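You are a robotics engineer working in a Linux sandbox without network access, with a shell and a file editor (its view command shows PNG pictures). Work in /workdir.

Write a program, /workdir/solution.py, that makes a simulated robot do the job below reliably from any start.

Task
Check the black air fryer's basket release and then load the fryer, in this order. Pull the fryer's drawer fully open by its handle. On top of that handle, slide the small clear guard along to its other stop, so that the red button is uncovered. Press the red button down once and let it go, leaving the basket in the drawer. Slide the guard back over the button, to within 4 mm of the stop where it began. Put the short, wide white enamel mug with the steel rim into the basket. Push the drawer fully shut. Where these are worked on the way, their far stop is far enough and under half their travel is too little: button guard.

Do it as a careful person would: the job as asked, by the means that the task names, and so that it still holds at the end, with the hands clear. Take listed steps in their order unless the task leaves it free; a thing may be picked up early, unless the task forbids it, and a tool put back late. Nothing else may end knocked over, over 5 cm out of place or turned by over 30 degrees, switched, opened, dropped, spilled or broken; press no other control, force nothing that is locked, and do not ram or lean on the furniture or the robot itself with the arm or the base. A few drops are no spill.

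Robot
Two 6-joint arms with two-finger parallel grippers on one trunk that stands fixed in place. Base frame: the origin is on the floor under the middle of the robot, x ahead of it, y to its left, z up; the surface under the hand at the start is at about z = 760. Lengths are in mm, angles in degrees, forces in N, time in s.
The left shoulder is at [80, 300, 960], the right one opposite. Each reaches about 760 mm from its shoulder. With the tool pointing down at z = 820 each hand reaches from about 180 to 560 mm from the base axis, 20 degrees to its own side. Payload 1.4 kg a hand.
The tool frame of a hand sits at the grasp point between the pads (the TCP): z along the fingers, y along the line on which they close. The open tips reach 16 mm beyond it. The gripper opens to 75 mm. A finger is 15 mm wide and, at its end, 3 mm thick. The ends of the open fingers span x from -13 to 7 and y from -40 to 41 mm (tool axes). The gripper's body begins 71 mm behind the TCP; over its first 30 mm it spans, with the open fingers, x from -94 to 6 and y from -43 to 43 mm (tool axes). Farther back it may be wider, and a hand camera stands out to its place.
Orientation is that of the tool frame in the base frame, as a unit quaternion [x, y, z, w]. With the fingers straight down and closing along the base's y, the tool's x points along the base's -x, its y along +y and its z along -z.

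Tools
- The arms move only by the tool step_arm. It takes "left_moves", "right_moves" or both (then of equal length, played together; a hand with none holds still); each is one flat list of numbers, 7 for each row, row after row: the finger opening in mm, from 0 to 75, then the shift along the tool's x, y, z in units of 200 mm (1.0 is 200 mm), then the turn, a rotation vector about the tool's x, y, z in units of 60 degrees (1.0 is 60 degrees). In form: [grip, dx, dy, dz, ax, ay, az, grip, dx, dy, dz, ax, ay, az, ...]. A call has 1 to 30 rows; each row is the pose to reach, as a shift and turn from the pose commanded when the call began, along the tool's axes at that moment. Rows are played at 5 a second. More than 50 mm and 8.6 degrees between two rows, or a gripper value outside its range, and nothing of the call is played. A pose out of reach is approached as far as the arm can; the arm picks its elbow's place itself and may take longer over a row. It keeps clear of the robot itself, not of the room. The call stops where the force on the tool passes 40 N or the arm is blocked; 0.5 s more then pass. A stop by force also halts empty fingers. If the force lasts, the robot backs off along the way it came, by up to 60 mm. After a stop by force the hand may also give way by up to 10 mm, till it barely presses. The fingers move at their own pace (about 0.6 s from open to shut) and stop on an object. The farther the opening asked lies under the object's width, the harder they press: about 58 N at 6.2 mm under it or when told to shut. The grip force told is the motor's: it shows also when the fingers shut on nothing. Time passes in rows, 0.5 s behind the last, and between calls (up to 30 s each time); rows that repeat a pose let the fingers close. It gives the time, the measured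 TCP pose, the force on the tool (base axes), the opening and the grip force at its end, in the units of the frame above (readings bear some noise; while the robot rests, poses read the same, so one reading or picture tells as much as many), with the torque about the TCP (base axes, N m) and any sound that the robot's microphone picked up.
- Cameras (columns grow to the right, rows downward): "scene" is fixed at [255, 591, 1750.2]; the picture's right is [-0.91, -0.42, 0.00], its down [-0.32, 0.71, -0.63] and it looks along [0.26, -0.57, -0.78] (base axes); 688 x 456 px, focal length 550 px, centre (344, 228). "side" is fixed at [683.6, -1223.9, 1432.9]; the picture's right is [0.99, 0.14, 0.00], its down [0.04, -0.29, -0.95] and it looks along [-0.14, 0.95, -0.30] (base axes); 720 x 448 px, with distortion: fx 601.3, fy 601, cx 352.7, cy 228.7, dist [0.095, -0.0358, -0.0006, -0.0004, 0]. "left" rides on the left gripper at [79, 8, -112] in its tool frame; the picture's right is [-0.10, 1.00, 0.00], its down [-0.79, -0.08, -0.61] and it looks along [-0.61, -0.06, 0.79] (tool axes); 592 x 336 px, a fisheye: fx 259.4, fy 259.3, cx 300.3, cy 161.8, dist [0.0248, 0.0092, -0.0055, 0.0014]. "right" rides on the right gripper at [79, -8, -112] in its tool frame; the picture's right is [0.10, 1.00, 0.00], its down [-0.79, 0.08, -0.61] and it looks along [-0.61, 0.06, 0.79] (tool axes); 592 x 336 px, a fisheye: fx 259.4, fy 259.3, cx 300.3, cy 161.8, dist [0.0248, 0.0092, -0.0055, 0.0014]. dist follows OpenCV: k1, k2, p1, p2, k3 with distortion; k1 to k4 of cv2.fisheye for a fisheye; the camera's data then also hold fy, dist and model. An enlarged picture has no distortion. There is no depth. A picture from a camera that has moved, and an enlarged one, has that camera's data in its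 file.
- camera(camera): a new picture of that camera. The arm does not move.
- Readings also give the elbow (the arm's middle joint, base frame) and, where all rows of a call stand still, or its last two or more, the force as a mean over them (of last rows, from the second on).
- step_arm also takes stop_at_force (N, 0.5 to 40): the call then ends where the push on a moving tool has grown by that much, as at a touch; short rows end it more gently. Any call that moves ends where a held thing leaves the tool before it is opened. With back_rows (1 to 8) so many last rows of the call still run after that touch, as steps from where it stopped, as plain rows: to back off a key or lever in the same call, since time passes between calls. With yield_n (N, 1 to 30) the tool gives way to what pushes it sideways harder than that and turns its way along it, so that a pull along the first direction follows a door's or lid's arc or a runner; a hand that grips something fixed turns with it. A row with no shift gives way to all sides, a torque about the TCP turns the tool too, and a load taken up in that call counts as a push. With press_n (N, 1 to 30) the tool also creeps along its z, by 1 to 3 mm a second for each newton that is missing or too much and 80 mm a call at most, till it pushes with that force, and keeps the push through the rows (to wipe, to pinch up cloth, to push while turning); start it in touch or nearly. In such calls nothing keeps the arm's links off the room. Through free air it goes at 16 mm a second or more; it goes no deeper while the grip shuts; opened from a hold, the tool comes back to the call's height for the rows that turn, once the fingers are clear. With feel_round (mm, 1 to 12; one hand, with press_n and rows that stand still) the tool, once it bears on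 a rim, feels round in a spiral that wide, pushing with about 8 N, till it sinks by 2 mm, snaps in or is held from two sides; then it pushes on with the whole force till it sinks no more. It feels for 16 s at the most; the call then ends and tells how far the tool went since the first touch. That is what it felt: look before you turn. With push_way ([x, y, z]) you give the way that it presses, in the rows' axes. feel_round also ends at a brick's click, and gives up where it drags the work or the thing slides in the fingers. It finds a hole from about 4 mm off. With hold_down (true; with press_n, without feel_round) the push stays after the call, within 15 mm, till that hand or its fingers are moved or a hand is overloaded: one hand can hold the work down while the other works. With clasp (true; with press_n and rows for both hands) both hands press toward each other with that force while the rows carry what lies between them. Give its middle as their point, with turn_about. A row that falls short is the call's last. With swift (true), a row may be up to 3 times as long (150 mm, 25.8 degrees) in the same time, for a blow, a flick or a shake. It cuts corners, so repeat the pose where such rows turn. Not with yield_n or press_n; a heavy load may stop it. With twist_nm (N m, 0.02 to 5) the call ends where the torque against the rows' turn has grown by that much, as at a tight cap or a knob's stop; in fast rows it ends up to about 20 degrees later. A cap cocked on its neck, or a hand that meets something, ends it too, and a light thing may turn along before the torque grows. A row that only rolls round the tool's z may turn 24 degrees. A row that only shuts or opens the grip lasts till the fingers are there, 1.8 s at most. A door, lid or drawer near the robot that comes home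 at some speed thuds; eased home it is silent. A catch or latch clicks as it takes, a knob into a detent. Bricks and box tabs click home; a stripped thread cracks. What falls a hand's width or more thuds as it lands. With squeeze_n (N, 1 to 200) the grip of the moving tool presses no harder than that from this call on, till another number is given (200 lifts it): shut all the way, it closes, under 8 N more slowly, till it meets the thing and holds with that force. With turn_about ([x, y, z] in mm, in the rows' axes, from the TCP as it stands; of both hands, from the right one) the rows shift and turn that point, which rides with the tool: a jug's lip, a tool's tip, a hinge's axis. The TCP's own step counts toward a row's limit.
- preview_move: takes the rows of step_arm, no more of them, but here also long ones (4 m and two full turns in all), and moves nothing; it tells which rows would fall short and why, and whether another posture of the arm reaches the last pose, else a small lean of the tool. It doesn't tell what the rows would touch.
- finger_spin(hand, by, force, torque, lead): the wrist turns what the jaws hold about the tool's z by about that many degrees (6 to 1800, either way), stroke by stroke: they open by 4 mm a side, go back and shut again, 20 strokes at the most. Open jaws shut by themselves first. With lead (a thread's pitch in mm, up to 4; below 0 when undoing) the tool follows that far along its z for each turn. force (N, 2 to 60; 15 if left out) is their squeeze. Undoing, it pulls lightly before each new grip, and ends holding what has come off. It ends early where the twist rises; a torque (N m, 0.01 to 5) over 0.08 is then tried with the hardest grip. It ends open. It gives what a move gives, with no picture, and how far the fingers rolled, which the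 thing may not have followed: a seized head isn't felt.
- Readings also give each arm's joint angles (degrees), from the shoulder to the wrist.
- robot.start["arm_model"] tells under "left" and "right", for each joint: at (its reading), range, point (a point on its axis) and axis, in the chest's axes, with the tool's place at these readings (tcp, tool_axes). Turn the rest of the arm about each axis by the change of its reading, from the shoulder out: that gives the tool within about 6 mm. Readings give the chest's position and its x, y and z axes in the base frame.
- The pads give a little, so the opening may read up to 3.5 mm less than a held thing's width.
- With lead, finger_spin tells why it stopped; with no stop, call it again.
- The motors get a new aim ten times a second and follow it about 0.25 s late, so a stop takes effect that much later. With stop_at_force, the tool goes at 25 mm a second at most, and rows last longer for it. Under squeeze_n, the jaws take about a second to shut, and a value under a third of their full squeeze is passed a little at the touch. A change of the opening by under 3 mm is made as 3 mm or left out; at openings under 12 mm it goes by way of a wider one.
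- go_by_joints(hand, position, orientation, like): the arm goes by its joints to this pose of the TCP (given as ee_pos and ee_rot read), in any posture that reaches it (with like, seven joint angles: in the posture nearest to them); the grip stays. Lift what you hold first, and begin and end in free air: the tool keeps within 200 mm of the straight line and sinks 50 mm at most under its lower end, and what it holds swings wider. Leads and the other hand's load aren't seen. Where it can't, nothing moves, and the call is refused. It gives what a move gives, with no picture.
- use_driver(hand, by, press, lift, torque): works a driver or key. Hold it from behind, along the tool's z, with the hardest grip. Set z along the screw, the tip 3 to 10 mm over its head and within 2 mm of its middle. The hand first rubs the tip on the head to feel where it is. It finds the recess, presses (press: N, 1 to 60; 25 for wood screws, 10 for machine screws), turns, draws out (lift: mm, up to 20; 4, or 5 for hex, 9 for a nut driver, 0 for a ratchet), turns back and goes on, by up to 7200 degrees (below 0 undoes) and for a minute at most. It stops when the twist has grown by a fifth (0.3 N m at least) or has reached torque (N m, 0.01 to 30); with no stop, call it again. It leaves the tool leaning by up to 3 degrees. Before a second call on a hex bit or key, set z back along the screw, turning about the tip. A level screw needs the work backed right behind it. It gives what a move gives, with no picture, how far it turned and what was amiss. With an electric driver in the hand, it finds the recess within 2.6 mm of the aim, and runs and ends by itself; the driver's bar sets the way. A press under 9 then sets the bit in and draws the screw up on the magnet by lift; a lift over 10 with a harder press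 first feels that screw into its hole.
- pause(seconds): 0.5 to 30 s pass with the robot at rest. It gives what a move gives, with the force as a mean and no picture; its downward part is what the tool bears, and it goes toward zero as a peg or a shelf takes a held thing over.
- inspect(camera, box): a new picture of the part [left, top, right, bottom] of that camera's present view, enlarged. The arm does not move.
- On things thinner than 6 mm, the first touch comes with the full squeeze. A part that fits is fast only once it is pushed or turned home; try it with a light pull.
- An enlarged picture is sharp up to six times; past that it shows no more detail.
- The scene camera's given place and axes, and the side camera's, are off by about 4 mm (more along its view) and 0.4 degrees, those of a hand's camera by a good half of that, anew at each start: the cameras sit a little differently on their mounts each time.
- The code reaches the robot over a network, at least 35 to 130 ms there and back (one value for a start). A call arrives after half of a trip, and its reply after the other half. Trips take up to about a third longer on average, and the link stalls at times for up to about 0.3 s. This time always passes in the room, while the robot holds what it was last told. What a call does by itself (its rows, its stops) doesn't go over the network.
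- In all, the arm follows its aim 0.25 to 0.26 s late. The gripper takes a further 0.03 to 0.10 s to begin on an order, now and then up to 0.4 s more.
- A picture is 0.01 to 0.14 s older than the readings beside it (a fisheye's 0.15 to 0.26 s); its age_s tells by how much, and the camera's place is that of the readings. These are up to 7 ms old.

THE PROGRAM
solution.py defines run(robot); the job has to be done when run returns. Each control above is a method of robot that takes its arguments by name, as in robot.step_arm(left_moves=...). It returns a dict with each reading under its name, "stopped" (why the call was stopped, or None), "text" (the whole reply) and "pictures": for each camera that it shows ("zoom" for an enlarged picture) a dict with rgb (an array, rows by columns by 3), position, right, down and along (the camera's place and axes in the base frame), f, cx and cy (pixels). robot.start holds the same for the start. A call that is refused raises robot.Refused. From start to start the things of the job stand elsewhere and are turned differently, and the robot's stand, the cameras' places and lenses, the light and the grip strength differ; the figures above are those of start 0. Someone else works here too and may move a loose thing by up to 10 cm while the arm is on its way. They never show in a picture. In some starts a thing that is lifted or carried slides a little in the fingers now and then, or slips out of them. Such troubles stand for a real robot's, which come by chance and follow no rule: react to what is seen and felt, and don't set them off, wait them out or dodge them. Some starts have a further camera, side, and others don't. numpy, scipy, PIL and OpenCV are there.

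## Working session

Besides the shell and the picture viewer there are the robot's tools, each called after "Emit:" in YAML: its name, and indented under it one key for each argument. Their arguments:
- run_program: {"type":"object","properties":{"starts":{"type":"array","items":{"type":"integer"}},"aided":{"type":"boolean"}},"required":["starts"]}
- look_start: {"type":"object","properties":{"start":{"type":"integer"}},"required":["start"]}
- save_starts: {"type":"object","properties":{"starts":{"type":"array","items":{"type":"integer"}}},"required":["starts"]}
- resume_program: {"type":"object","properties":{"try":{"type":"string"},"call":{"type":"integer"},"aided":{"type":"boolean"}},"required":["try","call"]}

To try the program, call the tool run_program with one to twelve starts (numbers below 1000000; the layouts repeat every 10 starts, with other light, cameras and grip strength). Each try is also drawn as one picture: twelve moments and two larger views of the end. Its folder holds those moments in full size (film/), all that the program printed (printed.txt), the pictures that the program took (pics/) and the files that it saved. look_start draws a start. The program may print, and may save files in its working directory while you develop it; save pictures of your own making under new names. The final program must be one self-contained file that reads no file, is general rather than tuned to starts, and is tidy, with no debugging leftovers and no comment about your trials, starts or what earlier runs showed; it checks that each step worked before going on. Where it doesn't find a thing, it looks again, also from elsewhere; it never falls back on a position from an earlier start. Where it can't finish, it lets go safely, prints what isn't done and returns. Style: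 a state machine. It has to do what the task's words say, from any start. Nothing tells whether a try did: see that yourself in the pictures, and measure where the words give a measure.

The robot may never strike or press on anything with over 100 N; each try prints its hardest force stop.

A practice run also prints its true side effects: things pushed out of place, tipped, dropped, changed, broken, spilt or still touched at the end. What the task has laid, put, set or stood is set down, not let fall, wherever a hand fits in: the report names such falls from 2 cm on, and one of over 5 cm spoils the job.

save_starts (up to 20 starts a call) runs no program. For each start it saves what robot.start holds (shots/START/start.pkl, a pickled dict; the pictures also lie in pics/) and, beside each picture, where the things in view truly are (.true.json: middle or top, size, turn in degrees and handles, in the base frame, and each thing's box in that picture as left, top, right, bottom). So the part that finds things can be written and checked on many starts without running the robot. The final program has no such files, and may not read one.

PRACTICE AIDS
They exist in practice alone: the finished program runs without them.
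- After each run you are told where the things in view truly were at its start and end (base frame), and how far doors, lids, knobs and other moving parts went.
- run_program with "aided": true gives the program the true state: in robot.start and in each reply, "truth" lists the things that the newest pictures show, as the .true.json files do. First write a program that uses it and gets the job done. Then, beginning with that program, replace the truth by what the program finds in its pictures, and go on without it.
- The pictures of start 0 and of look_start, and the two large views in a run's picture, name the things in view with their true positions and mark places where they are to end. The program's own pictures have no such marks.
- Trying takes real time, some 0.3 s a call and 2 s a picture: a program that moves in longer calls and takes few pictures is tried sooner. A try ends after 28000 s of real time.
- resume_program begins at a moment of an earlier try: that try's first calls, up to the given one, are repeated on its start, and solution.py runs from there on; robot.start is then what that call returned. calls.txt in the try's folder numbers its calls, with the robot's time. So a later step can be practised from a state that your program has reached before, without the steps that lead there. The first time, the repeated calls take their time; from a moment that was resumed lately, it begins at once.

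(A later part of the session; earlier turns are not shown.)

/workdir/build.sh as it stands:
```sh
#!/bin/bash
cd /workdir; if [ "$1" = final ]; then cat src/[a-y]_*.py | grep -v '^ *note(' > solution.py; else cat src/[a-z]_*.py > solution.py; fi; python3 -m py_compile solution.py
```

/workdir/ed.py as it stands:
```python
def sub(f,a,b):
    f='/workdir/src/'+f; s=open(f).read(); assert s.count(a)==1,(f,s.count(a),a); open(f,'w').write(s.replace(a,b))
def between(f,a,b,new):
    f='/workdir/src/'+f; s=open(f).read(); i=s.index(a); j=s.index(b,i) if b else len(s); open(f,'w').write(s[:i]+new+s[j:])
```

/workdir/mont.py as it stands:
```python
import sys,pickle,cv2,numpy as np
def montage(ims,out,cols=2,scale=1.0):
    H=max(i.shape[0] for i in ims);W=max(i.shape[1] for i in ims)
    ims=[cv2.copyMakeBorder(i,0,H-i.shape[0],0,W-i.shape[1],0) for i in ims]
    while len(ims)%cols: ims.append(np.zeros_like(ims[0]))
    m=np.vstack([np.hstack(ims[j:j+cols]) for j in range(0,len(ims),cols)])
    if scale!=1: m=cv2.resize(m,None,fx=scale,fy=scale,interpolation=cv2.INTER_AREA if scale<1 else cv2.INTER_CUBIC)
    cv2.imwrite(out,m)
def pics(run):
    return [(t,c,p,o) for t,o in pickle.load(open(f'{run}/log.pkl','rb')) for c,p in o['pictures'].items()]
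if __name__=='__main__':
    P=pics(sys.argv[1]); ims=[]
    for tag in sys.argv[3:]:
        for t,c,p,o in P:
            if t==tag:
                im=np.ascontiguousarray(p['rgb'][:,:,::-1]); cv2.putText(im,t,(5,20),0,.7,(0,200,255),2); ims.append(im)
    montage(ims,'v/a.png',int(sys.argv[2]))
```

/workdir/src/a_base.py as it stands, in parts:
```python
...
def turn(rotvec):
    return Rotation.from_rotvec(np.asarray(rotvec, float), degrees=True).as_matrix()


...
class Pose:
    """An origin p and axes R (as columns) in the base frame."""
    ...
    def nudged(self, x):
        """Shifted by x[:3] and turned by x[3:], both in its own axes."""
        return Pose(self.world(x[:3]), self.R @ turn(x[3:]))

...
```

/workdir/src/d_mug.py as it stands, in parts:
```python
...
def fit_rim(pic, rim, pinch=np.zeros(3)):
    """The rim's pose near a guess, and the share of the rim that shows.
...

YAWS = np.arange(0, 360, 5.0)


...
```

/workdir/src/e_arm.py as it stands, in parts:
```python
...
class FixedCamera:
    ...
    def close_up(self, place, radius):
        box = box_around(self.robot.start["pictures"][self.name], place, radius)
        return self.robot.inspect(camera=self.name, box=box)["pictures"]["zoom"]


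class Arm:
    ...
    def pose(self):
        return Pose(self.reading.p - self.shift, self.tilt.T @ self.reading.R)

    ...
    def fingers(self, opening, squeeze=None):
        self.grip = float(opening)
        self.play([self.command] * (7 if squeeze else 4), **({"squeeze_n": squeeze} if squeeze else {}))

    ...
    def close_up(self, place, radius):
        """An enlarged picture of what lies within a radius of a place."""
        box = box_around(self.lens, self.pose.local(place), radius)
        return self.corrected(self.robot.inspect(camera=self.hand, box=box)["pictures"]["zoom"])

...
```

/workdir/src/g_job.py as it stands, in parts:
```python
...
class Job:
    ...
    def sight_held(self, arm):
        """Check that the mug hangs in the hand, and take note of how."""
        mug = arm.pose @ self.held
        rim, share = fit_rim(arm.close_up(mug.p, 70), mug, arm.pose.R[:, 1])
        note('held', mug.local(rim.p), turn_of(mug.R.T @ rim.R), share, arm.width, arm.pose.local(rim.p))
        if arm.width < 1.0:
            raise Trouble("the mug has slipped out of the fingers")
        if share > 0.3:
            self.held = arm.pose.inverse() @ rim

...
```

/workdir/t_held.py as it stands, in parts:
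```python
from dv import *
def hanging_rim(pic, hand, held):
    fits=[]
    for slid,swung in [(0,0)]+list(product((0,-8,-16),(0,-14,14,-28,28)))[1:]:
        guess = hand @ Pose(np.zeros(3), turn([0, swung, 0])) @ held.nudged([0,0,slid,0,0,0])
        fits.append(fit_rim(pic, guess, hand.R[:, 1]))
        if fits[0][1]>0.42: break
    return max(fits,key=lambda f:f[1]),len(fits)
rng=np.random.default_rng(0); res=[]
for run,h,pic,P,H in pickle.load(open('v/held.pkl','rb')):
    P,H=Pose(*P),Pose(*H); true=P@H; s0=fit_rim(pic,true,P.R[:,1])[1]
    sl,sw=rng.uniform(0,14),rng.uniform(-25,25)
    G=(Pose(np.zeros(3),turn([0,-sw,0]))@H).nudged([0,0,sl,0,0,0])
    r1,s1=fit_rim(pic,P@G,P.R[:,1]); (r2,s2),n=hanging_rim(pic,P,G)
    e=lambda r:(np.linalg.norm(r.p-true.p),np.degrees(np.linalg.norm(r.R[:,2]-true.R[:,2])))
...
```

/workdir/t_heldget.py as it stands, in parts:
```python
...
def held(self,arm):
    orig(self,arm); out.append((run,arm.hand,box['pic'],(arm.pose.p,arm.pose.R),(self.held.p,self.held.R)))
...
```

```bash
cd /workdir && cat > /tmp/e1.py <<'EOF'
import sys; sys.path.insert(0,'/workdir')
from ed import *
sub('d_mug.py','''YAWS = np.arange(0, 360, 5.0)
''','''def hanging_rim(pic, hand, held):
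    """The rim of a held mug and the share of it that shows; it may have slid or swung in the fingers."""
    fits = []
    for slid, swung in product((0, -8, -16), (0, -14, 14, -28, 28)):
        guess = hand @ Pose(np.zeros(3), turn([0, swung, 0])) @ held.nudged([0, 0, slid, 0, 0, 0])
        fits.append(fit_rim(pic, guess, hand.R[:, 1]))
        if fits[0][1] > 0.47:
            break
    return max(fits, key=lambda fit: fit[1])


YAWS = np.arange(0, 360, 5.0)
''')
sub('g_job.py','''        rim, share = fit_rim(arm.close_up(mug.p, 70), mug, arm.pose.R[:, 1])
''','''        rim, share = hanging_rim(arm.close_up(mug.p, 70), arm.pose, self.held)
''')
EOF
python3 /tmp/e1.py; cat t_held.py; grep -h "held" runs/020*/out.txt | cut -c1-120 | head -60
```

```text
from dv import *
def hanging_rim(pic, hand, held):
    fits=[]
    for slid,swung in [(0,0)]+list(product((0,-8,-16),(0,-14,14,-28,28)))[1:]:
        guess = hand @ Pose(np.zeros(3), turn([0, swung, 0])) @ held.nudged([0,0,slid,0,0,0])
        fits.append(fit_rim(pic, guess, hand.R[:, 1]))
        if fits[0][1]>0.42: break
    return max(fits,key=lambda f:f[1]),len(fits)
rng=np.random.default_rng(0); res=[]
for run,h,pic,P,H in pickle.load(open('v/held.pkl','rb')):
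    P,H=Pose(*P),Pose(*H); true=P@H; s0=fit_rim(pic,true,P.R[:,1])[1]
    sl,sw=rng.uniform(0,14),rng.uniform(-25,25)
    G=(Pose(np.zeros(3),turn([0,-sw,0]))@H).nudged([0,0,sl,0,0,0])
    r1,s1=fit_rim(pic,P@G,P.R[:,1]); (r2,s2),n=hanging_rim(pic,P,G)
    e=lambda r:(np.linalg.norm(r.p-true.p),np.degrees(np.linalg.norm(r.R[:,2]-true.R[:,2])))
    res.append([s0,sl,sw,s1,*e(r1),s2,*e(r2),n])
res=np.array(res); np.set_printoptions(precision=1); res[:,[0,3,6]]*=100; print(res.round().astype(int))
163 held [ 4.7  1.4 -1.9] [-1.  -1.1 -0. ] 0.56 5.20 [ -6.2 -39.2  -9.3]
167 held [-0.3 -0.   0.4] [-1.   0.2 -0. ] 0.61 5.20 [ -6.  -39.2  -9.7] || 0.0 0.0 -0.0 [579.0, 119.0, 950.0] [[347.0, 
169 held [-0.2 -0.  -0.7] [ 0.  -0.1 -0. ] 0.56 5.20 [ -5.7 -39.1  -9. ] || 0.0 0.0 -0.0 [579.0, 119.0, 950.0] [[314.0, 
379 held [ 1.  -1.7 -2.3] [ 0.8 -0.5  0. ] 0.57 4.70 [-5.5 39.3 -8.2]
384 held [ 0.3 -0.6 -0.5] [ 0.2 -0.7  0. ] 0.54 4.70 [-5.9 39.3 -7.5]
387 held [-0.5  0.8  0.9] [ 0.4  0.8 -0. ] 0.54 4.70 [-5.4 39.3 -8.7] || 234.4 0.0 -0.0 [386.0, -15.0, 950.0] [[312.0, -
389 held [-1.   1.7  0.1] [-1.4 -0.1  0. ] 0.51 4.70 [-3.6 39.2 -9.6] || 234.4 0.0 -0.0 [386.0, -15.0, 950.0] [[501.0, 1
423 held [ 0.9 -1.5 -1. ] [-0.4 -0.8 -0. ] 0.58 4.70 [-4.8 39.2 -8. ] || 234.4 0.0 -0.0 [386.0, -15.0, 950.0] [[535.0, 9
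211 held [-1.1 -0.7 -1.7] [ 1.2 -0.8 -0. ] 0.47 3.50 [ -2.6  39.3 -10. ]
214 held [ 0.3  0.2 -0.1] [0.2 0.3 0. ] 0.49 3.50 [-2.8 39.3 -9.8]
217 held [ 0.1  0.  -0.8] [0.2 0.3 0. ] 0.51 3.50 [-2.6 39.3 -9.1] || 229.8 0.0 -0.0 [441.0, -14.0, 950.0] [[404.0, -179
219 held [-0.2 -0.1  0. ] [-0.1  0.6  0. ] 0.48 3.50 [-2.4 39.3 -9.2] || 229.8 0.0 -0.0 [441.0, -14.0, 950.0] [[553.0, 1
244 held [ 0.4  0.3 -0.6] [ 1.2 -0.4 -0. ] 0.62 3.50 [-2.7 39.3 -8.4] || 229.8 0.0 -0.0 [441.0, -14.0, 950.0] [[580.0, 9
 31 held [-0.4 -4.8 -3.2] [ 1.4 -1.2  0. ] 0.53 5.00 [-6.  39.3 -8. ]
 34 held [0.  0.8 0.1] [ 0.9 -0.7  0. ] 0.52 5.00 [-5.3 39.2 -8.2] || 0.0 0.0 -0.0 [579.0, 69.0, 950.0] [[379.0, -176.0,
 36 held [-0.  -0.6  0.1] [-0.8 -0.1  0. ] 0.51 5.00 [-5.9 39.3 -8.2] || 0.0 0.0 -0.0 [579.0, 69.0, 950.0] [[284.0, -177
228 held [ 4.4 -2.4  2.4] [-0.7 -0.1  0. ] 0.52 4.30 [ -0.7  39.3 -15.2]
233 held [-0.3  0.2 -0.1] [-0.1  0.1  0. ] 0.53 4.30 [ -1.   39.3 -15. ]
236 held [-2.9  1.6 -1.1] [0.3 1.2 0. ] 0.56 4.30 [ -3.7  39.3 -12.7] || 234.0 0.0 -0.0 [388.0, -66.0, 950.0] [[279.0, -
238 held [ 0.5 -0.3  0. ] [-0.6 -0.7  0. ] 0.47 4.30 [ -3.2  39.2 -12.9] || 234.0 0.0 -0.0 [388.0, -66.0, 950.0] [[467.0
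263 held [-2.   1.1 -2. ] [ 0.4  1.8 -0. ] 0.63 4.30 [ -4.5  39.3 -10.2] || 234.0 0.0 -0.0 [388.0, -66.0, 950.0] [[515.0
209 held [ 3.1 -1.3 -1. ] [-0.5 -0.1 -0. ] 0.46 4.40 [ -7.2 -39.3  -8.9]
214 held [-2.4  1.   1.3] [ 0.4  1.5 -0. ] 0.47 4.40 [ -5.3 -39.3 -11.1]
217 held [ 0.4 -0.2 -0.3] [-1.  -2.3  0. ] 0.43 4.40 [ -5.6 -39.3 -10.7] || 234.1 0.0 -0.0 [437.0, -65.0, 950.0] [[281.0
219 held [-0.8  0.3  0.1] [1.  2.3 0. ] 0.57 4.40 [ -4.9 -39.3 -11.1] || 234.1 0.0 -0.0 [437.0, -65.0, 950.0] [[511.0, 6
244 held [-0.1  0.  -1.4] [-2.6 -4.2  0.1] 0.42 4.40 [ -4.2 -39.3  -9.8] || 234.1 0.0 -0.0 [437.0, -65.0, 950.0] [[559.0
 30 held [ 1.7 -0.1 -1.6] [0.3 0.2 0. ] 0.46 5.00 [ -3.1  39.3 -10. ]
 33 held [ 0.6 -0.  -0.1] [ 0.4 -0.  -0. ] 0.45 5.00 [-3.7 39.3 -9.8] || 0.0 0.0 -0.0 [629.0, 119.0, 950.0] [[460.0, -95
 35 held [-0.2  0.  -0.4] [ 0.  -0.7 -0. ] 0.50 5.00 [-3.4 39.3 -9.5] || 0.0 0.0 -0.0 [629.0, 119.0, 950.0] [[329.0, -14
228 held [ 0.2  1.4 -3. ] [-0.1  0.  -0. ] 0.45 4.30 [-2.1 39.3 -8.9]
231 held [-0.1 -0.8 -0.6] [-0.4 -0.2  0. ] 0.48 4.30 [-2.6 39.3 -8. ]
234 held [-0.3 -1.9 -0.4] [-0.2 -0.2  0. ] 0.45 4.30 [-4.3 39.2 -6.9] || 234.1 0.0 -0.0 [438.0, -16.0, 950.0] [[322.0, -
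236 held [ 0.2  1.3 -0.5] [-0.8  0.1 -0. ] 0.50 4.30 [-2.8 39.2 -6.9] || 234.1 0.0 -0.0 [438.0, -16.0, 950.0] [[538.0, 1
257 held [-0.4 -2.7 -1.6] [-1.6 -0.3 -0. ] 0.57 4.30 [-4.8 39.2 -4.5] || 234.1 0.0 -0.0 [438.0, -16.0, 950.0] [[577.0, 9
222 held [-2.4 -1.   1.7] [ 0.  -0.6  0. ] 0.47 4.60 [ -2.7 -39.3 -13.7]
227 held [-0.4 -0.1 -0.5] [-0.4 -0.5 -0. ] 0.45 4.60 [ -2.2 -39.3 -13.3]
230 held [ 1.8  0.8 -1. ] [-0.1  0.1  0. ] 0.55 4.60 [ -3.7 -39.3 -11.7] || 235.0 0.0 -0.0 [437.0, 34.0, 950.0] [[272.0,
232 held [ 0.8  0.3 -0.2] [ 0.3 -0.1  0. ] 0.50 4.60 [ -4.4 -39.3 -11.2] || 235.0 0.0 -0.0 [437.0, 34.0, 950.0] [[510.0,
251 held [ 0.7  0.4 -1.2] [-0.1 -2.   0. ] 0.69 4.60 [ -4.7 -39.2  -9.8] || 235.0 0.0 -0.0 [437.0, 34.0, 950.0] [[537.0,
 32 held [ 4.9 -2.3 -3.1] [ 1. -1. -0.] 0.58 4.50 [-6.6 39.2 -8. ]
 36 held [-0.7  0.3  0.6] [1.3 0.7 0. ] 0.51 4.50 [-5.9 39.2 -8.7] || 0.0 0.0 -0.0 [579.0, 119.0, 950.0] [[331.0, -223.0
 38 held [ 0.7 -0.4 -1.3] [ 0.5 -0.5 -0. ] 0.50 4.50 [-6.6 39.2 -7.3] || 0.0 0.0 -0.0 [579.0, 119.0, 950.0] [[290.0, -18
241 held [-1.4  4.1  4.9] [2.2 0.4 0. ] 0.43 4.20 [ -2.3  39.3 -17.3]
245 held [ 1.1 -3.5 -2.4] [-1.9 -1.6  0. ] 0.40 4.20 [ -4.7  39.2 -13.7]
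249 held [ 0.8 -2.5 -2.2] [-0.2 -0.8 -0. ] 0.46 4.20 [ -6.3  39.2 -10.7] || 231.7 0.0 -0.0 [390.0, -15.0, 950.0] [[281.0
251 held [-0.8  2.7  1.5] [-0.4  0.  -0. ] 0.55 4.20 [ -4.2  39.3 -13.1] || 231.7 0.0 -0.0 [390.0, -15.0, 950.0] [[515.0
275 held [ 0.1 -0.4 -0.5] [-0.7 -0.3 -0. ] 0.59 4.20 [ -4.4  39.3 -12.6] || 231.7 0.0 -0.0 [390.0, -15.0, 950.0] [[538.0
 34 held [-0.7 -3.  -5. ] [-1.6 -0.6 -0. ] 0.61 3.90 [-4.  39.3 -6.6]
 37 held [0.  0.1 0.8] [ 0.8 -0.5 -0. ] 0.54 3.90 [-4.  39.3 -7.4] || 0.0 0.0 -0.0 [579.0, 119.0, 950.0] [[351.0, -319.0
 39 held [-0.2 -0.7 -1.7] [-0.9 -0.2  0. ] 0.56 3.90 [-4.5 39.3 -5.6] || 0.0 0.0 -0.0 [579.0, 119.0, 950.0] [[298.0, -16
253 held [ 0.1  0.1 -1.3] [-0.2 -1.7 -0. ] 0.43 4.30 [ -3.9 -39.3 -10. ]
258 held [ 0.2  0.1 -0.8] [-0.3  0.2  0. ] 0.41 4.30 [ -3.3 -39.3  -9.4]
261 held [-2.1 -0.8 -0.9] [-0.7  3.4  0. ] 0.59 4.30 [ -5.  -39.3  -7.7] || 235.0 0.0 -0.0 [387.0, -16.0, 950.0] [[300.0
263 held [ 0.8  0.3 -0.2] [ 0.7 -1.9  0. ] 0.56 4.30 [ -4.1 -39.3  -7.8] || 235.0 0.0 -0.0 [387.0, -16.0, 950.0] [[479.0
285 held [-0.1 -0.1 -0.7] [0.9 1.6 0. ] 0.58 4.30 [ -4.  -39.2  -7.1] || 235.0 0.0 -0.0 [387.0, -16.0, 950.0] [[501.0, 8
```

```bash
cd /workdir && cat > /tmp/e2.py <<'EOF'
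import sys; sys.path.insert(0,'/workdir')
from ed import *
between('d_mug.py','def hanging_rim','YAWS = np.arange','''def hanging_rim(pic, hand, held):
    """The rim of a held mug and the share of it that shows; it may have slid or swung in the fingers."""
    rim, share = None, -1.0
    for slid, swung in product((0, -8, -16), (0, -14, 14, -28, 28)):
        guess = hand @ Pose(np.zeros(3), turn([0, swung, 0])) @ held.nudged([0, 0, slid, 0, 0, 0])
        fit = fit_rim(pic, guess, hand.R[:, 1])
        if fit[1] > share + 0.04:
            rim, share = fit
        if share > 0.5:
            break
    return rim, share


''')
EOF
python3 /tmp/e2.py; ./build.sh; cat dv.py | head -20; cat > t_held.py <<'EOF'
from dv import *
import time
rng=np.random.default_rng(0); res=[]
for run,h,pic,P,H in pickle.load(open('v/held.pkl','rb')):
    P,H=Pose(*P),Pose(*H); true=P@H; s0=fit_rim(pic,true,P.R[:,1])[1]
    sl,sw=rng.uniform(0,14),rng.uniform(-25,25)
    G=(Pose(np.zeros(3),turn([0,-sw,0]))@H).nudged([0,0,sl,0,0,0])
    t=time.time(); r1,s1=hanging_rim(pic,P,H); t=time.time()-t; r2,s2=hanging_rim(pic,P,G)
    e=lambda r:(np.linalg.norm(r.p-true.p),np.degrees(np.linalg.norm(r.R[:,2]-true.R[:,2])))
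    res.append([s0,sl,sw,s1,*e(r1),s2,*e(r2),t*10])
res=np.array(res); np.set_printoptions(precision=1); res[:,[0,3,6]]*=100; print(res.round().astype(int))
EOF
python3 t_held.py
```

```text
import glob,pickle,sys,json,time
for _f in sorted(glob.glob('/workdir/src/[a-y]_*.py')): exec(compile(open(_f).read(),_f,'exec'))
from mont import montage,pics
np.set_printoptions(precision=2,suppress=True,linewidth=200)
F35=turn([0,0,35])
BTN=[[629,69],[629,119],[629,169],[579,119],[579,119],[579,69],[579,119],[629,119],[579,119],[629,169]]
MUGS=[(286,-230,-27),(459,-97,42),(281,-230,-98),(331,-221,35),(354,-318,98),(380,-175,117),(343,-131,21),(409,-181,-108),(243,-164,146),(392,-163,-159)]
def mugtrue(i):
    x,y,a=MUGS[i%10]; a=np.radians(a); return np.array([x-14.5*np.cos(a),y-14.5*np.sin(a)])
def starts():
    for i in sorted(int(d.split('/')[-1]) for d in glob.glob('/workdir/shots/*')):
        yield i,pickle.load(open(f'/workdir/shots/{i}/start.pkl','rb'))
def bgr(p): return np.ascontiguousarray(p['rgb'][:,:,::-1]).copy()
def dots(im,px,c=(0,255,0),r=1):
    for q in np.atleast_2d(px):
        if np.all(np.abs(q)<1e4): cv2.circle(im,(int(q[0]),int(q[1])),r,c,-1)
    return im
def label(im,t): cv2.putText(im,str(t),(5,20),0,.6,(0,200,255),2); return im
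def log(run): return [o for t,o in pickle.load(open(glob.glob(f'/workdir/runs/{run}*')[0]+'/log.pkl','rb'))]
def pic_of(L,k): return list(L[k]['pictures'].values())[0]
[[ 57   9 -12  57   0   1  58   0   1   0]
 [ 61   1 -24  61   0   1  63   0   1   0]
 [ 56  11  21  56   0   0  56   1   1   0]
 [ 58   8  11  58   1   1  59   1   1   1]
 [ 56   8  22  56   0   0  53   0   0   1]
 [ 53  11 -25  53   0   0  54   1   0   0]
 [ 51  12 -23  51   0   0  51   0   0   1]
 [ 59  10 -16  59   0   0  57   0   1   0]
 [ 51  12   2  51   2   1  54   1   0   1]
 [ 53   4  -4  53   1   1  50   1   1   1]
 [ 53   0 -19  53   0   0  54   0   1   1]
 [ 48   9   7  48   0   0  58   1   1  13]
 [ 63   9  -6  63   1   1  63   0   1   0]
 [ 55  14  24  55   0   1  53   0   1   0]
 [ 51  10   8  51   0   1  58   0   0   0]
 [ 50  10  -6  50   0   0  51   0   1   0]
 [ 52   2  11  52   0   0  52   0   0   1]
 [ 52   7  -9  52   0   0  53   0   0   1]
 [ 56   7  19  56   0   0  54   0   1   1]
 [ 47  13  -7  53   0   0  53   0   1   5]
 [ 61   8  -9  61   0   0  62   2   1   1]
 [ 46   8  -8  46   0   0  47   0   1  13]
 [ 48   5  20  48   0   0  46   0   0  13]
 [ 43   3   6  43   0   0  49   0   1  11]
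 [ 55   1  17  55   0   0  60   0   0   0]
 [ 46  11 -13  54   2   5  55   2   5   2]
 [ 46  12 -22  46   0   0  47   0   0  11]
 [ 44   5 -17  44   0   0  46   0   0  11]
 [ 50   6  15  50   0   0  53   0   0   0]
 [ 45   3 -22  49   1   0  44   0   0  13]
 [ 49   6 -15  49   0   0  49   0   0  14]
 [ 45   1   4  45   0   0  45   0   0  13]
 [ 51   4   9  51   0   0  51   0   0   1]
 [ 59   3  22  59   0   0  57   1   1   0]
 [ 48   5 -20  48   0   0  49   0   0  12]
 [ 46   9  21  46   0   0  46   0   1  12]
 [ 55   6  23  55   0   0  57   0   0   1]
 [ 52   7  -4  52   0   0  51   0   0   1]
 [ 70   9  25  70   0   0  67   0   0   0]]
```

```bash
cd /workdir && ./build.sh && cat zz_scen.py >> solution.py && echo "SCEN={3:dict(put=[362,-100]),6:dict(slide=3,sq=3),4:dict(slide=2,sq=5)}" >> solution.py && python3 -m py_compile solution.py && cat brief.py
```

```text
import sys,glob,re
pat=sys.argv[2] if len(sys.argv)>2 else r'TROUBLE|STOP|Trace|Error|height|basket \[|way |pale|foot|prop|pinch|pushed|pulled'
for run in sorted(glob.glob('/workdir/runs/'+sys.argv[1]+'*')):
    print('#',run.split('/')[-1]); L=open(run+'/out.txt').read().split('\n')
    for i,l in enumerate(L):
        if ' foot ' in l and ' foot ' in L[i+1]: continue
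        if re.search(pat,l.split('||')[0]): print(re.sub(r'\s+',' ',l.replace('.0,',',').replace('.0]',']'))[:170])
```

Emit:
run_program:
  starts: [213,216,214]
  aided: true

```text
start 213: the program ran to its end; ended at 394 s after 342 calls; force stops 0; side effects: none; picture: runs/022_start213/film.png
truly, at the start (base frame, mm): air fryer drawer middle [646.0, 165.0, 864.0], slid to 0.0 (shut 0.0, open 235.0); button guard middle [578.0, 118.0, 956.0], slid to 0.0 (shut 0.0, open 22.0); basket release button middle [579.0, 119.0, 950.0], slid to -0.0 (shut 0.0, open 5.0); enamel mug middle [331.0, -221.0, 799.0], turned 35.0 degrees; butcher paper sheet middle [540.0, -366.0, 760.0], its own corners [[522.0, -217.0, 760.0], [420.0, -456.0, 761.0], [559.0, -515.0, 761.0], [660.0, -276.0, 760.0]], 100% lying open; tape dispenser middle [584.0, 438.0, 801.0], turned 43.0 degrees; tape drum middle [597.0, 450.0, 825.0], turned to -0.0 degrees (shut 0.0, open 360.0); narrow heat tape roll middle [595.0, 453.0, 824.0], turned 43.0 degrees; tumbler lid middle [542.0, -62.0, 768.0], turned -70.0 degrees; seam tape middle [675.0, -185.0, 806.0], turned -55.0 degrees; air fryer timer dial middle [633.0, 156.0, 1045.0], turned to 0.0 degrees (shut 0.0, open 300.0); fryer basket middle [710.0, 210.0, 866.0], turned -145.0 degrees; steel tumbler middle [689.0, -131.0, 802.0], turned -63.0 degrees; air fryer middle [713.0, 212.0, 912.0], turned -145.0 degrees; tumbler transfer paper middle [695.0, -133.0, 806.0], its own corners [[634.0, -183.0, 838.0], [650.0, -201.0, 806.0], [781.0, -128.0, 812.0], [763.0, -106.0, 839.0]], 30% lying open; green silicone wrap hook bar middle [725.0, -266.0, 764.0], turned 95.0 degrees
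truly, at the end (base frame, mm): air fryer drawer middle [646.0, 165.0, 864.0], slid to 0.0 (shut 0.0, open 235.0); button guard middle [578.0, 117.0, 956.0], slid to 0.0 (shut 0.0, open 22.0); basket release button middle [579.0, 118.0, 950.0], slid to -0.0 (shut 0.0, open 5.0); enamel mug middle [724.0, 230.0, 847.0], turned 43.0 degrees; air fryer basket top [710.0, 210.0, 807.0], turned -145.0 degrees; air fryer timer dial middle [633.0, 156.0, 1045.0], turned to 0.0 degrees (shut 0.0, open 300.0); tape drum middle [597.0, 450.0, 825.0], turned to -0.0 degrees (shut 0.0, open 360.0); narrow heat tape roll middle [595.0, 453.0, 824.0], turned 43.0 degrees; basket catch middle [619.0, 146.0, 941.0], slid to -0.0 (shut 0.0, open 12.0); tape dispenser middle [584.0, 438.0, 801.0], turned 43.0 degrees; air fryer temperature dial middle [677.0, 185.0, 1066.0], turned to 0.0 degrees (shut 0.0, open 240.0); oven glove middle [292.0, 621.0, 774.0], turned -86.0 degrees; butcher paper sheet middle [540.0, -366.0, 760.0], its own corners [[522.0, -217.0, 760.0], [420.0, -456.0, 761.0], [559.0, -515.0, 761.0], [660.0, -276.0, 760.0]], 100% lying open; air fryer middle [712.0, 212.0, 912.0], turned -145.0 degrees; trivet middle [580.0, -620.0, 769.0], turned -85.0 degrees; fryer basket middle [710.0, 210.0, 866.0], turned -145.0 degrees
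truly, parts that move: air fryer drawer slides from 0 (shut) to 235 (open) mm: 0 at the start, 0 to 235 on the way, 0 at the end; button guard slides from 0 (shut) to 22 (open) mm: 0 at the start, 0 to 22 on the way, 0 at the end; basket release button slides from 0 (shut) to 5 (open) mm: -0 at the start, -0 to 5 on the way, -0 at the end; tape drum turns from 0 (shut) to 360 (open) degrees: -0 at the start, -0 to -0 on the way, -0 at the end; air fryer timer dial turns from 0 (shut) to 300 (open) degrees: 0 at the start, 0 to 0 on the way, 0 at the end; air fryer temperature dial turns from 0 (shut) to 240 (open) degrees: 0 at the start, 0 to 0 on the way, 0 at the end; green silicone wrap hasp turns from 0 (shut) to -80 (open) degrees: 128 at the start, 128 to 128 on the way, 128 at the end; basket catch slides from 0 (shut) to 12 (open) mm: -0 at the start, -0 to 12.5 on the way, -0 at the end

start 216: the program ran to its end; ended at 337 s after 289 calls; force stops 0; side effects: none; picture: runs/022_start216/film.png
truly, at the start (base frame, mm): air fryer drawer middle [646.0, 165.0, 864.0], slid to 0.0 (shut 0.0, open 235.0); button guard middle [578.0, 118.0, 956.0], slid to 0.0 (shut 0.0, open 22.0); basket release button middle [579.0, 119.0, 950.0], slid to -0.0 (shut 0.0, open 5.0); enamel mug middle [343.0, -131.0, 799.0], turned 21.0 degrees; butcher paper sheet middle [540.0, -366.0, 760.0], its own corners [[522.0, -217.0, 760.0], [420.0, -456.0, 761.0], [559.0, -515.0, 761.0], [660.0, -276.0, 760.0]], 100% lying open; tape dispenser middle [584.0, 438.0, 801.0], turned 43.0 degrees; tape drum middle [597.0, 450.0, 825.0], turned to -0.0 degrees (shut 0.0, open 360.0); narrow heat tape roll middle [595.0, 453.0, 824.0], turned 43.0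 degrees; tumbler lid middle [542.0, -62.0, 768.0], turned -70.0 degrees; seam tape middle [675.0, -185.0, 806.0], turned -55.0 degrees; air fryer timer dial middle [633.0, 156.0, 1045.0], turned to 0.0 degrees (shut 0.0, open 300.0); fryer basket middle [710.0, 210.0, 866.0], turned -145.0 degrees; steel tumbler middle [689.0, -131.0, 802.0], turned -63.0 degrees; air fryer middle [713.0, 212.0, 912.0], turned -145.0 degrees; tumbler transfer paper middle [695.0, -133.0, 806.0], its own corners [[634.0, -183.0, 838.0], [650.0, -201.0, 806.0], [781.0, -128.0, 812.0], [763.0, -106.0, 839.0]], 30% lying open; green silicone wrap hook bar middle [725.0, -266.0, 764.0], turned 95.0 degrees
truly, at the end (base frame, mm): air fryer drawer middle [646.0, 165.0, 864.0], slid to 0.0 (shut 0.0, open 235.0); button guard middle [578.0, 118.0, 956.0], slid to 0.0 (shut 0.0, open 22.0); basket release button middle [579.0, 119.0, 950.0], slid to -0.0 (shut 0.0, open 5.0); enamel mug middle [730.0, 225.0, 847.0], turned -6.0 degrees; air fryer basket top [710.0, 210.0, 807.0], turned -145.0 degrees; air fryer timer dial middle [633.0, 156.0, 1045.0], turned to 0.0 degrees (shut 0.0, open 300.0); tape drum middle [597.0, 450.0, 825.0], turned to -0.0 degrees (shut 0.0, open 360.0); narrow heat tape roll middle [595.0, 453.0, 824.0], turned 43.0 degrees; basket catch middle [620.0, 147.0, 941.0], slid to -0.0 (shut 0.0, open 12.0); tape dispenser middle [584.0, 438.0, 801.0], turned 43.0 degrees; air fryer temperature dial middle [677.0, 185.0, 1066.0], turned to 0.0 degrees (shut 0.0, open 240.0); oven glove middle [292.0, 621.0, 774.0], turned -86.0 degrees; butcher paper sheet middle [540.0, -366.0, 760.0], its own corners [[522.0, -217.0, 760.0], [420.0, -456.0, 761.0], [559.0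, -515.0, 761.0], [660.0, -276.0, 760.0]], 100% lying open; air fryer middle [713.0, 212.0, 912.0], turned -145.0 degrees; trivet middle [580.0, -620.0, 769.0], turned -85.0 degrees; fryer basket middle [710.0, 210.0, 866.0], turned -145.0 degrees
truly, parts that move: air fryer drawer slides from 0 (shut) to 235 (open) mm: 0 at the start, 0 to 235 on the way, 0 at the end; button guard slides from 0 (shut) to 22 (open) mm: 0 at the start, 0 to 22 on the way, 0 at the end; basket release button slides from 0 (shut) to 5 (open) mm: -0 at the start, -0 to 5 on the way, -0 at the end; tape drum turns from 0 (shut) to 360 (open) degrees: -0 at the start, -0 to -0 on the way, -0 at the end; air fryer timer dial turns from 0 (shut) to 300 (open) degrees: 0 at the start, 0 to 0 on the way, 0 at the end; air fryer temperature dial turns from 0 (shut) to 240 (open) degrees: 0 at the start, 0 to 0 on the way, 0 at the end; green silicone wrap hasp turns from 0 (shut) to -80 (open) degrees: 128 at the start, 128 to 128 on the way, 128 at the end; basket catch slides from 0 (shut) to 12 (open) mm: -0 at the start, -0 to 12.5 on the way, -0 at the end

start 214: the program ran to its end; ended at 592 s after 477 calls; force stops 0; side effects: none; picture: runs/022_start214/film.png
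truly, at the start (base frame, mm): air fryer drawer middle [646.0, 165.0, 864.0], slid to 0.0 (shut 0.0, open 235.0); button guard middle [578.0, 118.0, 956.0], slid to 0.0 (shut 0.0, open 22.0); basket release button middle [579.0, 119.0, 950.0], slid to -0.0 (shut 0.0, open 5.0); enamel mug middle [354.0, -318.0, 799.0], turned 98.0 degrees; butcher paper sheet middle [540.0, -366.0, 760.0], its own corners [[522.0, -217.0, 760.0], [420.0, -456.0, 761.0], [559.0, -515.0, 761.0], [660.0, -276.0, 760.0]], 100% lying open; tape dispenser middle [584.0, 438.0, 801.0], turned 43.0 degrees; tape drum middle [597.0, 450.0, 825.0], turned to -0.0 degrees (shut 0.0, open 360.0); narrow heat tape roll middle [595.0, 453.0, 824.0], turned 43.0 degrees; tumbler lid middle [542.0, -62.0, 768.0], turned -70.0 degrees; seam tape middle [675.0, -185.0, 806.0], turned -55.0 degrees; air fryer timer dial middle [633.0, 156.0, 1045.0], turned to 0.0 degrees (shut 0.0, open 300.0); fryer basket middle [710.0, 210.0, 866.0], turned -145.0 degrees; steel tumbler middle [689.0, -131.0, 802.0], turned -63.0 degrees; air fryer middle [713.0, 212.0, 912.0], turned -145.0 degrees; tumbler transfer paper middle [695.0, -133.0, 806.0], its own corners [[634.0, -183.0, 838.0], [650.0, -201.0, 806.0], [781.0, -128.0, 812.0], [763.0, -106.0, 839.0]], 30% lying open; green silicone wrap hook bar middle [725.0, -266.0, 764.0], turned 95.0 degrees
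truly, at the end (base frame, mm): air fryer drawer middle [646.0, 165.0, 864.0], slid to 0.0 (shut 0.0, open 235.0); button guard middle [578.0, 118.0, 956.0], slid to 0.0 (shut 0.0, open 22.0); basket release button middle [579.0, 119.0, 950.0], slid to -0.0 (shut 0.0, open 5.0); enamel mug middle [684.0, 218.0, 847.0], turned 95.0 degrees; air fryer basket top [710.0, 210.0, 807.0], turned -145.0 degrees; air fryer timer dial middle [633.0, 156.0, 1045.0], turned to 0.0 degrees (shut 0.0, open 300.0); tape drum middle [597.0, 450.0, 825.0], turned to -0.0 degrees (shut 0.0, open 360.0); narrow heat tape roll middle [595.0, 453.0, 824.0], turned 43.0 degrees; basket catch middle [619.0, 147.0, 941.0], slid to -0.0 (shut 0.0, open 12.0); tape dispenser middle [584.0, 438.0, 801.0], turned 43.0 degrees; air fryer temperature dial middle [677.0, 185.0, 1066.0], turned to 0.0 degrees (shut 0.0, open 240.0); oven glove middle [292.0, 621.0, 774.0], turned -86.0 degrees; butcher paper sheet middle [540.0, -366.0, 760.0], its own corners [[522.0, -217.0, 760.0], [420.0, -456.0, 761.0], [559.0, -515.0, 761.0], [660.0, -276.0, 760.0]], 100% lying open; air fryer middle [712.0, 212.0, 912.0], turned -145.0 degrees; trivet middle [580.0, -620.0, 769.0], turned -85.0 degrees; fryer basket middle [710.0, 210.0, 866.0], turned -145.0 degrees
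truly, parts that move: air fryer drawer slides from 0 (shut) to 235 (open) mm: 0 at the start, 0 to 235 on the way, 0 at the end; button guard slides from 0 (shut) to 22 (open) mm: 0 at the start, 0 to 22 on the way, 0 at the end; basket release button slides from 0 (shut) to 5 (open) mm: -0 at the start, -0 to 5 on the way, -0 at the end; tape drum turns from 0 (shut) to 360 (open) degrees: -0 at the start, -0 to -0 on the way, -0 at the end; air fryer timer dial turns from 0 (shut) to 300 (open) degrees: 0 at the start, 0 to 0 on the way, 0 at the end; air fryer temperature dial turns from 0 (shut) to 240 (open) degrees: 0 at the start, 0 to 0 on the way, 0 at the end; green silicone wrap hasp turns from 0 (shut) to -80 (open) degrees: 128 at the start, 128 to 128 on the way, 128 at the end; basket catch slides from 0 (shut) to 12 (open) mm: -0 at the start, -0 to 12.5 on the way, -0 at the end
move_mug: the mug is no longer where it was seen
move_mug: the mug is no longer where it was seen
move_mug: the mug is no longer where it was seen
move_mug: the mug is no longer where it was seen
```

```bash
cd /workdir && python3 brief.py 022_start213 '==|TROUBLE|STOP|move|take|held|SOUND'; python3 brief.py 022_start214 '==|TROUBLE|STOP|move|take|held|rim|guess|SLIDE|SOUND'; python3 brief.py 022_start216 'held|SLIDE|way|foot|SOUND'
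```

```text
# 022_start213
 1 == survey
 8 == find_mug
 13 == move_mug
 16 move [ 316.9 -230.4 836.5] [ 327.2 -268.3 824.5] [ 372.3 -137.9 824.5] 15.13
 30 held [ 3.6 -1.3 -2.6] [ 0.8 0.1 -0. ] 0.51 4.70 [-5.1 39.3 -8.8]
 33 held [ 0.7 -0.3 -0.9] [ 0.6 -0.2 0. ] 0.55 4.70 [-5.7 39.2 -7.8] || 0.0 0.0 -0.0 [579, 119, 950] [[330, -223, 814], 1]
 36 held [ 0.4 -0.2 0.1] [ 0.4 -0. -0. ] 0.56 4.70 [-6.2 39.2 -7.7] || 0.0 0.0 -0.0 [579, 119, 950] [[376, -96, 812], 0]
 42 == find_mug || 0.0 0.0 -0.0 [579, 119, 950] [[377, -94, 799], 0]
 49 == open_drawer
 91 == open_guard
118 == open_guard
121 == hold_handle
135 == press_button || 231.2 22.0 -0.0 [390, -15, 950] [[377, -94, 799], 0]
165 SOUND heard: click || 231.1 22.0 3.2 [390, -15, 947] [[377, -94, 799], 0]
172 == shut_guard || 229.8 22.0 -0.0 [391, -14, 950] [[377, -94, 799], 0]
197 == shut_guard || 229.8 0.0 -0.0 [391, -14, 950] [[377, -94, 799], 0]
203 == free_handle
210 == find_mug || 229.8 0.0 -0.0 [391, -14, 950] [[377, -94, 799], 0]
217 == move_mug
220 move [ 360.4 -105.9 836.5] [ 381.7 -138.9 824.5] [ 381.7 -198.9 824.5] 32.85
235 held [ 2.6 -0.1 -0.5] [ 1.6 -0.1 0. ] 0.51 4.00 [-6.3 39.3 -9.9]
239 held [ 0.1 -0.1 -1.1] [1.5 0.2 0. ] 0.57 4.00 [-6.1 39.2 -8.8] || 229.8 0.0 -0.0 [391, -14, 950] [[375, -98, 814], 3]
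241 held [ 0.1 -0. 0.1] [ 0.6 -0.1 0. ] 0.64 4.00 [-6.2 39.2 -8.8] || 229.8 0.0 -0.0 [391, -14, 950] [[370, -164, 815], 3]
247 == find_mug || 229.8 0.0 -0.0 [391, -14, 950] [[370, -162, 799], 0]
254 == take_mug
260 take [ 346.4 -157.7 836.5] [ 313.1 -178.6 824.5] -57.96
269 held [ 0.6 2.7 -1.6] [-1.3 0.4 -0. ] 0.53 4.00 [ -1.3 39.3 -10.7]
272 == load_mug || 229.8 0.0 -0.0 [391, -14, 950] [[369, -155, 815], 1]
273 held [-0. -0.1 -0.3] [-0. 0.2 0. ] 0.55 4.00 [ -1.3 39.3 -10.4]
276 held [-0.1 -0.3 -0.3] [-0.3 -0.4 0. ] 0.48 3.40 [ -1.5 39.3 -10. ] || 229.8 0.0 -0.0 [391, -14, 950] [[365, -158, 1061], 23]
278 held [-0.1 -0.2 0.3] [-0.7 -0.5 -0. ] 0.54 3.40 [ -1.8 39.3 -10.2] || 229.8 0.0 -0.0 [391, -14, 950] [[500, 128, 1044], 10]
301 held [ 0. 0. -0.8] [-2.7 0.5 -0. ] 0.53 3.40 [-1.5 39.3 -9.4] || 229.8 0.0 -0.0 [391, -14, 950] [[537, 98, 871], 2]
308 == check_basket || 229.7 0.0 -0.0 [391, -14, 950] [[536, 98, 847], 0]
312 == shut_drawer
335 SOUND heard: click || -0.0 0.0 -0.0 [579, 118, 950] [[724, 230, 847], 0]
# 022_start214
 1 == survey
 10 == find_mug
 14 guess [ 587.5 -111.4 836.5] 0.72 [ 507.5 -107.4 836.5]
 15 guess [ 507.5 -107.4 836.5] 0.00 [ 507.5 -107.4 836.5]
 19 guess [ 507.5 -107.4 836.5] 0.00 [ 507.5 -107.4 836.5]
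 22 guess [ 507.5 -107.4 836.5] 0.00 [ 507.5 -107.4 836.5]
 25 guess [ 507.5 -107.4 836.5] 0.00 [ 507.5 -107.4 836.5]
 31 guess [ 507.5 -107.4 836.5] 0.00 [ 507.5 -107.4 836.5]
 33 == move_mug
 36 move [ 507.5 -107.4 836.5] [ 523. -143.5 824.5] [ 383. -203.5 824.5] 23.28
 41 rim right 0.00 [-3.7 -6.3 16.2] [ 3.9 -1.4 0.4] 0.12
 41 TROUBLE the mug is no longer where it was seen
 41 == recover
 51 == survey
 54 == find_mug
 58 guess [ 587.5 -111.4 836.5] 0.72 [ 507.5 -107.4 836.5]
 59 guess [ 507.5 -107.4 836.5] 0.00 [ 507.5 -107.4 836.5]
 63 guess [ 507.5 -107.4 836.5] 0.00 [ 507.5 -107.4 836.5]
 66 guess [ 507.5 -107.4 836.5] 0.00 [ 507.5 -107.4 836.5]
 69 guess [ 507.5 -107.4 836.5] 0.00 [ 507.5 -107.4 836.5]
 75 guess [ 507.5 -107.4 836.5] 0.00 [ 507.5 -107.4 836.5]
 77 == move_mug
 80 move [ 507.5 -107.4 836.5] [ 523. -143.5 824.5] [ 383. -203.5 824.5] 23.28
 85 rim right 0.00 [-5. -7.7 18.8] [ 2.2 -0.3 0.5] 0.13
 85 TROUBLE the mug is no longer where it was seen
 85 == recover
 95 == survey
 98 == find_mug
102 guess [ 587.5 -111.4 836.5] 0.70 [ 507.5 -107.4 836.5]
103 guess [ 507.5 -107.4 836.5] 0.00 [ 507.5 -107.4 836.5]
107 guess [ 507.5 -107.4 836.5] 0.00 [ 507.5 -107.4 836.5]
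110 guess [ 507.5 -107.4 836.5] 0.00 [ 507.5 -107.4 836.5]
113 guess [ 507.5 -107.4 836.5] 0.00 [ 507.5 -107.4 836.5]
119 guess [ 507.5 -107.4 836.5] 0.00 [ 507.5 -107.4 836.5]
121 == move_mug
124 move [ 507.5 -107.4 836.5] [ 523. -143.5 824.5] [ 383. -203.5 824.5] 23.28
129 rim right 0.00 [-8. -7.8 22.5] [2.8 0.1 0.6] 0.12
129 TROUBLE the mug is no longer where it was seen
129 == recover
139 == survey
142 == find_mug
146 guess [ 587.5 -111.4 836.5] 0.71 [ 507.5 -107.4 836.5]
147 guess [ 507.5 -107.4 836.5] 0.00 [ 507.5 -107.4 836.5]
151 guess [ 507.5 -107.4 836.5] 0.00 [ 507.5 -107.4 836.5]
154 guess [ 507.5 -107.4 836.5] 0.00 [ 507.5 -107.4 836.5]
157 guess [ 507.5 -107.4 836.5] 0.00 [ 507.5 -107.4 836.5]
163 guess [ 507.5 -107.4 836.5] 0.00 [ 507.5 -107.4 836.5]
165 == move_mug
168 move [ 507.5 -107.4 836.5] [ 523. -143.5 824.5] [ 383. -203.5 824.5] 23.28
173 rim right 0.00 [ -7.2 -18.1 23.9] [-4.5 3.3 -0.9] 0.17
173 TROUBLE the mug is no longer where it was seen
173 == recover
183 == survey
186 == find_mug
191 guess [ 350.5 -325.9 836.5] 0.98 [ 350. -326.4 836.5]
192 == move_mug
195 move [ 350. -326.4 836.5] [ 346.4 -365.5 824.5] [ 286.4 -185.5 824.5] -5.22
200 rim right 0.84 [-2.2 -6.7 1.7] [-0.3 0.4 -0. ] 0.86
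205 rim right 0.79 [ 1.6 -1.6 -4.3] [ 0.5 -1. 0. ] 0.72
209 held [-0.8 -4.2 -4.8] [-2. -0.7 -0. ] 0.57 4.00 [-5.2 39.3 -6.5]
212 held [ 0. 0.3 -0.2] [ 0.6 -1. 0. ] 0.58 4.00 [-4.8 39.2 -6.4] || 0.0 0.0 -0.0 [579, 119, 950] [[352, -320, 815], 2]
214 held [-0.1 -0.4 -0.1] [-0.3 -0.1 0. ] 0.44 4.00 [-5.3 39.2 -6.3] || 0.0 0.0 -0.0 [579, 119, 950] [[292, -135, 812], 1]
220 == find_mug || 0.0 0.0 -0.0 [579, 119, 950] [[293, -132, 799], 0]
226 guess [ 292. -150.4 836.5] 0.96 [ 293. -150.9 836.5]
227 guess [ 293. -150.9 836.5] 0.84 [ 292.5 -137.9 836.5]
228 == open_drawer
269 == open_guard
294 == open_guard || 235.0 21.5 -0.0 [387, -16, 950] [[293, -132, 799], 0]
297 == hold_handle
311 == press_button
341 SOUND heard: click || 235.0 21.5 4.0 [387, -16, 946] [[247, -153, 799], 0]
350 == shut_guard || 235.0 21.5 -0.0 [386, -17, 949] [[247, -153, 799], 0]
374 == shut_guard || 235.0 0.0 -0.0 [386, -16, 949] [[247, -153, 799], 0]
378 == free_handle
385 == find_mug || 235.0 0.0 -0.0 [387, -16, 950] [[247, -153, 799], 0]
391 guess [ 247. -168.4 836.5] 0.83 [ 246.5 -170.4 836.5]
392 guess [ 246.5 -170.4 836.5] 0.75 [ 246. -158.9 836.5]
393 == take_mug
399 rim left 0.88 [-2.5 3.8 5.2] [-1.6 -1.4 -0. ] 0.93
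399 take [ 244. -166.6 836.5] [ 273.5 -140.6 824.5] -48.48
404 rim left 0.72 [ 1.3 -1.6 -2.7] [-0.1 -0.3 0. ] 0.70
408 held [ 1. 0.7 -2.2] [ 0.1 -0.4 0. ] 0.53 4.70 [ -2.5 -39.3 -9.5]
410 == load_mug || 235.0 0.0 -0.0 [387, -16, 950] [[245, -149, 815], 1]
410 SLIDE
413 held [-0.3 -0.2 -0.5] [-0.3 -0.1 0. ] 0.52 4.70 [ -2.7 -39.3 -8.9]
415 held [-0.5 -0.2 -3. ] [-0.1 0.4 0. ] 0.59 4.70 [ -2. -39.3 -5.9] || 235.0 0.0 -0.0 [387, -16, 950] [[245, -150, 1042], 9]
417 held [-1. -0.6 2.5] [ 0.3 -0.4 0. ] 0.48 4.70 [ -4.1 -39.3 -7.8] || 235.0 0.0 -0.0 [387, -16, 950] [[455, 121, 1044], 10]
434 held [ 0.5 0.3 -0.3] [-0. 0.8 -0. ] 0.63 4.70 [ -3.4 -39.3 -7.8] || 235.0 0.0 -0.0 [387, -16, 950] [[489, 84, 874], 2]
442 == check_basket || 235.0 0.0 -0.0 [387, -16, 950] [[491, 84, 847], 0]
446 == shut_drawer
470 SOUND heard: click || 0.3 0.0 -0.0 [579, 118, 950] [[683, 218, 847], 0]
# 022_start216
138 SOUND heard: click || 235.0 21.8 4.6 [387, -16, 945] [[343, -131, 799], 0]
202 held [ 0.2 -0.3 -1.4] [ 0.1 -0.9 0. ] 0.46 4.80 [-4.3 39.3 -9.7]
207 held [-0.1 0.2 0.9] [-0.4 -0.6 0. ] 0.46 4.80 [ -4.4 39.3 -10.7]
210 SLIDE || 235.0 0.0 -0.0 [386, -16, 950] [[340, -135, 1050], 19]
213 held [ 0.1 -0.3 -1.1] [ 1.3 0.8 -0. ] 0.55 4.80 [-4.3 39.3 -9.6] || 235.0 0.0 -0.0 [386, -16, 950] [[340, -136, 1042], 18]
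213 way 14.13 [489.8 75.3 871.7] -73.11 [171. 8. -73.5]
215 held [-0.7 1.2 0.5] [-0.4 0.1 -0. ] 0.55 4.80 [ -3.3 39.3 -10.6] || 235.0 0.0 -0.0 [386, -16, 950] [[523, 136, 1037], 12]
216 way 14.15 [490.3 74.1 871. ] -72.57 [171. 8. -73.5]
246 held [ 0.2 -0.4 -0.5] [-1.3 -1. -0. ] 0.60 4.80 [ -3.5 39.3 -10. ] || 235.0 0.0 -0.0 [386, -16, 950] [[537, 91, 875], 1]
252 foot -2.85 1.39 [-1.1 0.6 0. ] || 235.0 0.0 -0.0 [386, -16, 950] [[537, 91, 848], 1]
282 SOUND heard: click || 0.5 0.0 -0.0 [579, 118, 950] [[729, 225, 847], 0]
```

```bash
cd /workdir && cat show.py; python3 show.py 022_start214 2 1.0 12 13 14 18
```

```text
from dv import *
run=sys.argv[1]; run=glob.glob(f'runs/{run}*')[0]
L=pickle.load(open(run+'/log.pkl','rb'))
if len(sys.argv)==2:
    print(' '.join(f"{t}:{o['args'].get('camera','')[:2]}/{o['stack'][1]}" for t,o in L[1:] if o.get('pictures')))
else:
    ims=[label(bgr(list(L[int(k)][1]['pictures'].values())[0]),k) for k in sys.argv[4:]]
    montage(ims,'v/a.png',int(sys.argv[2]),float(sys.argv[3]))
```

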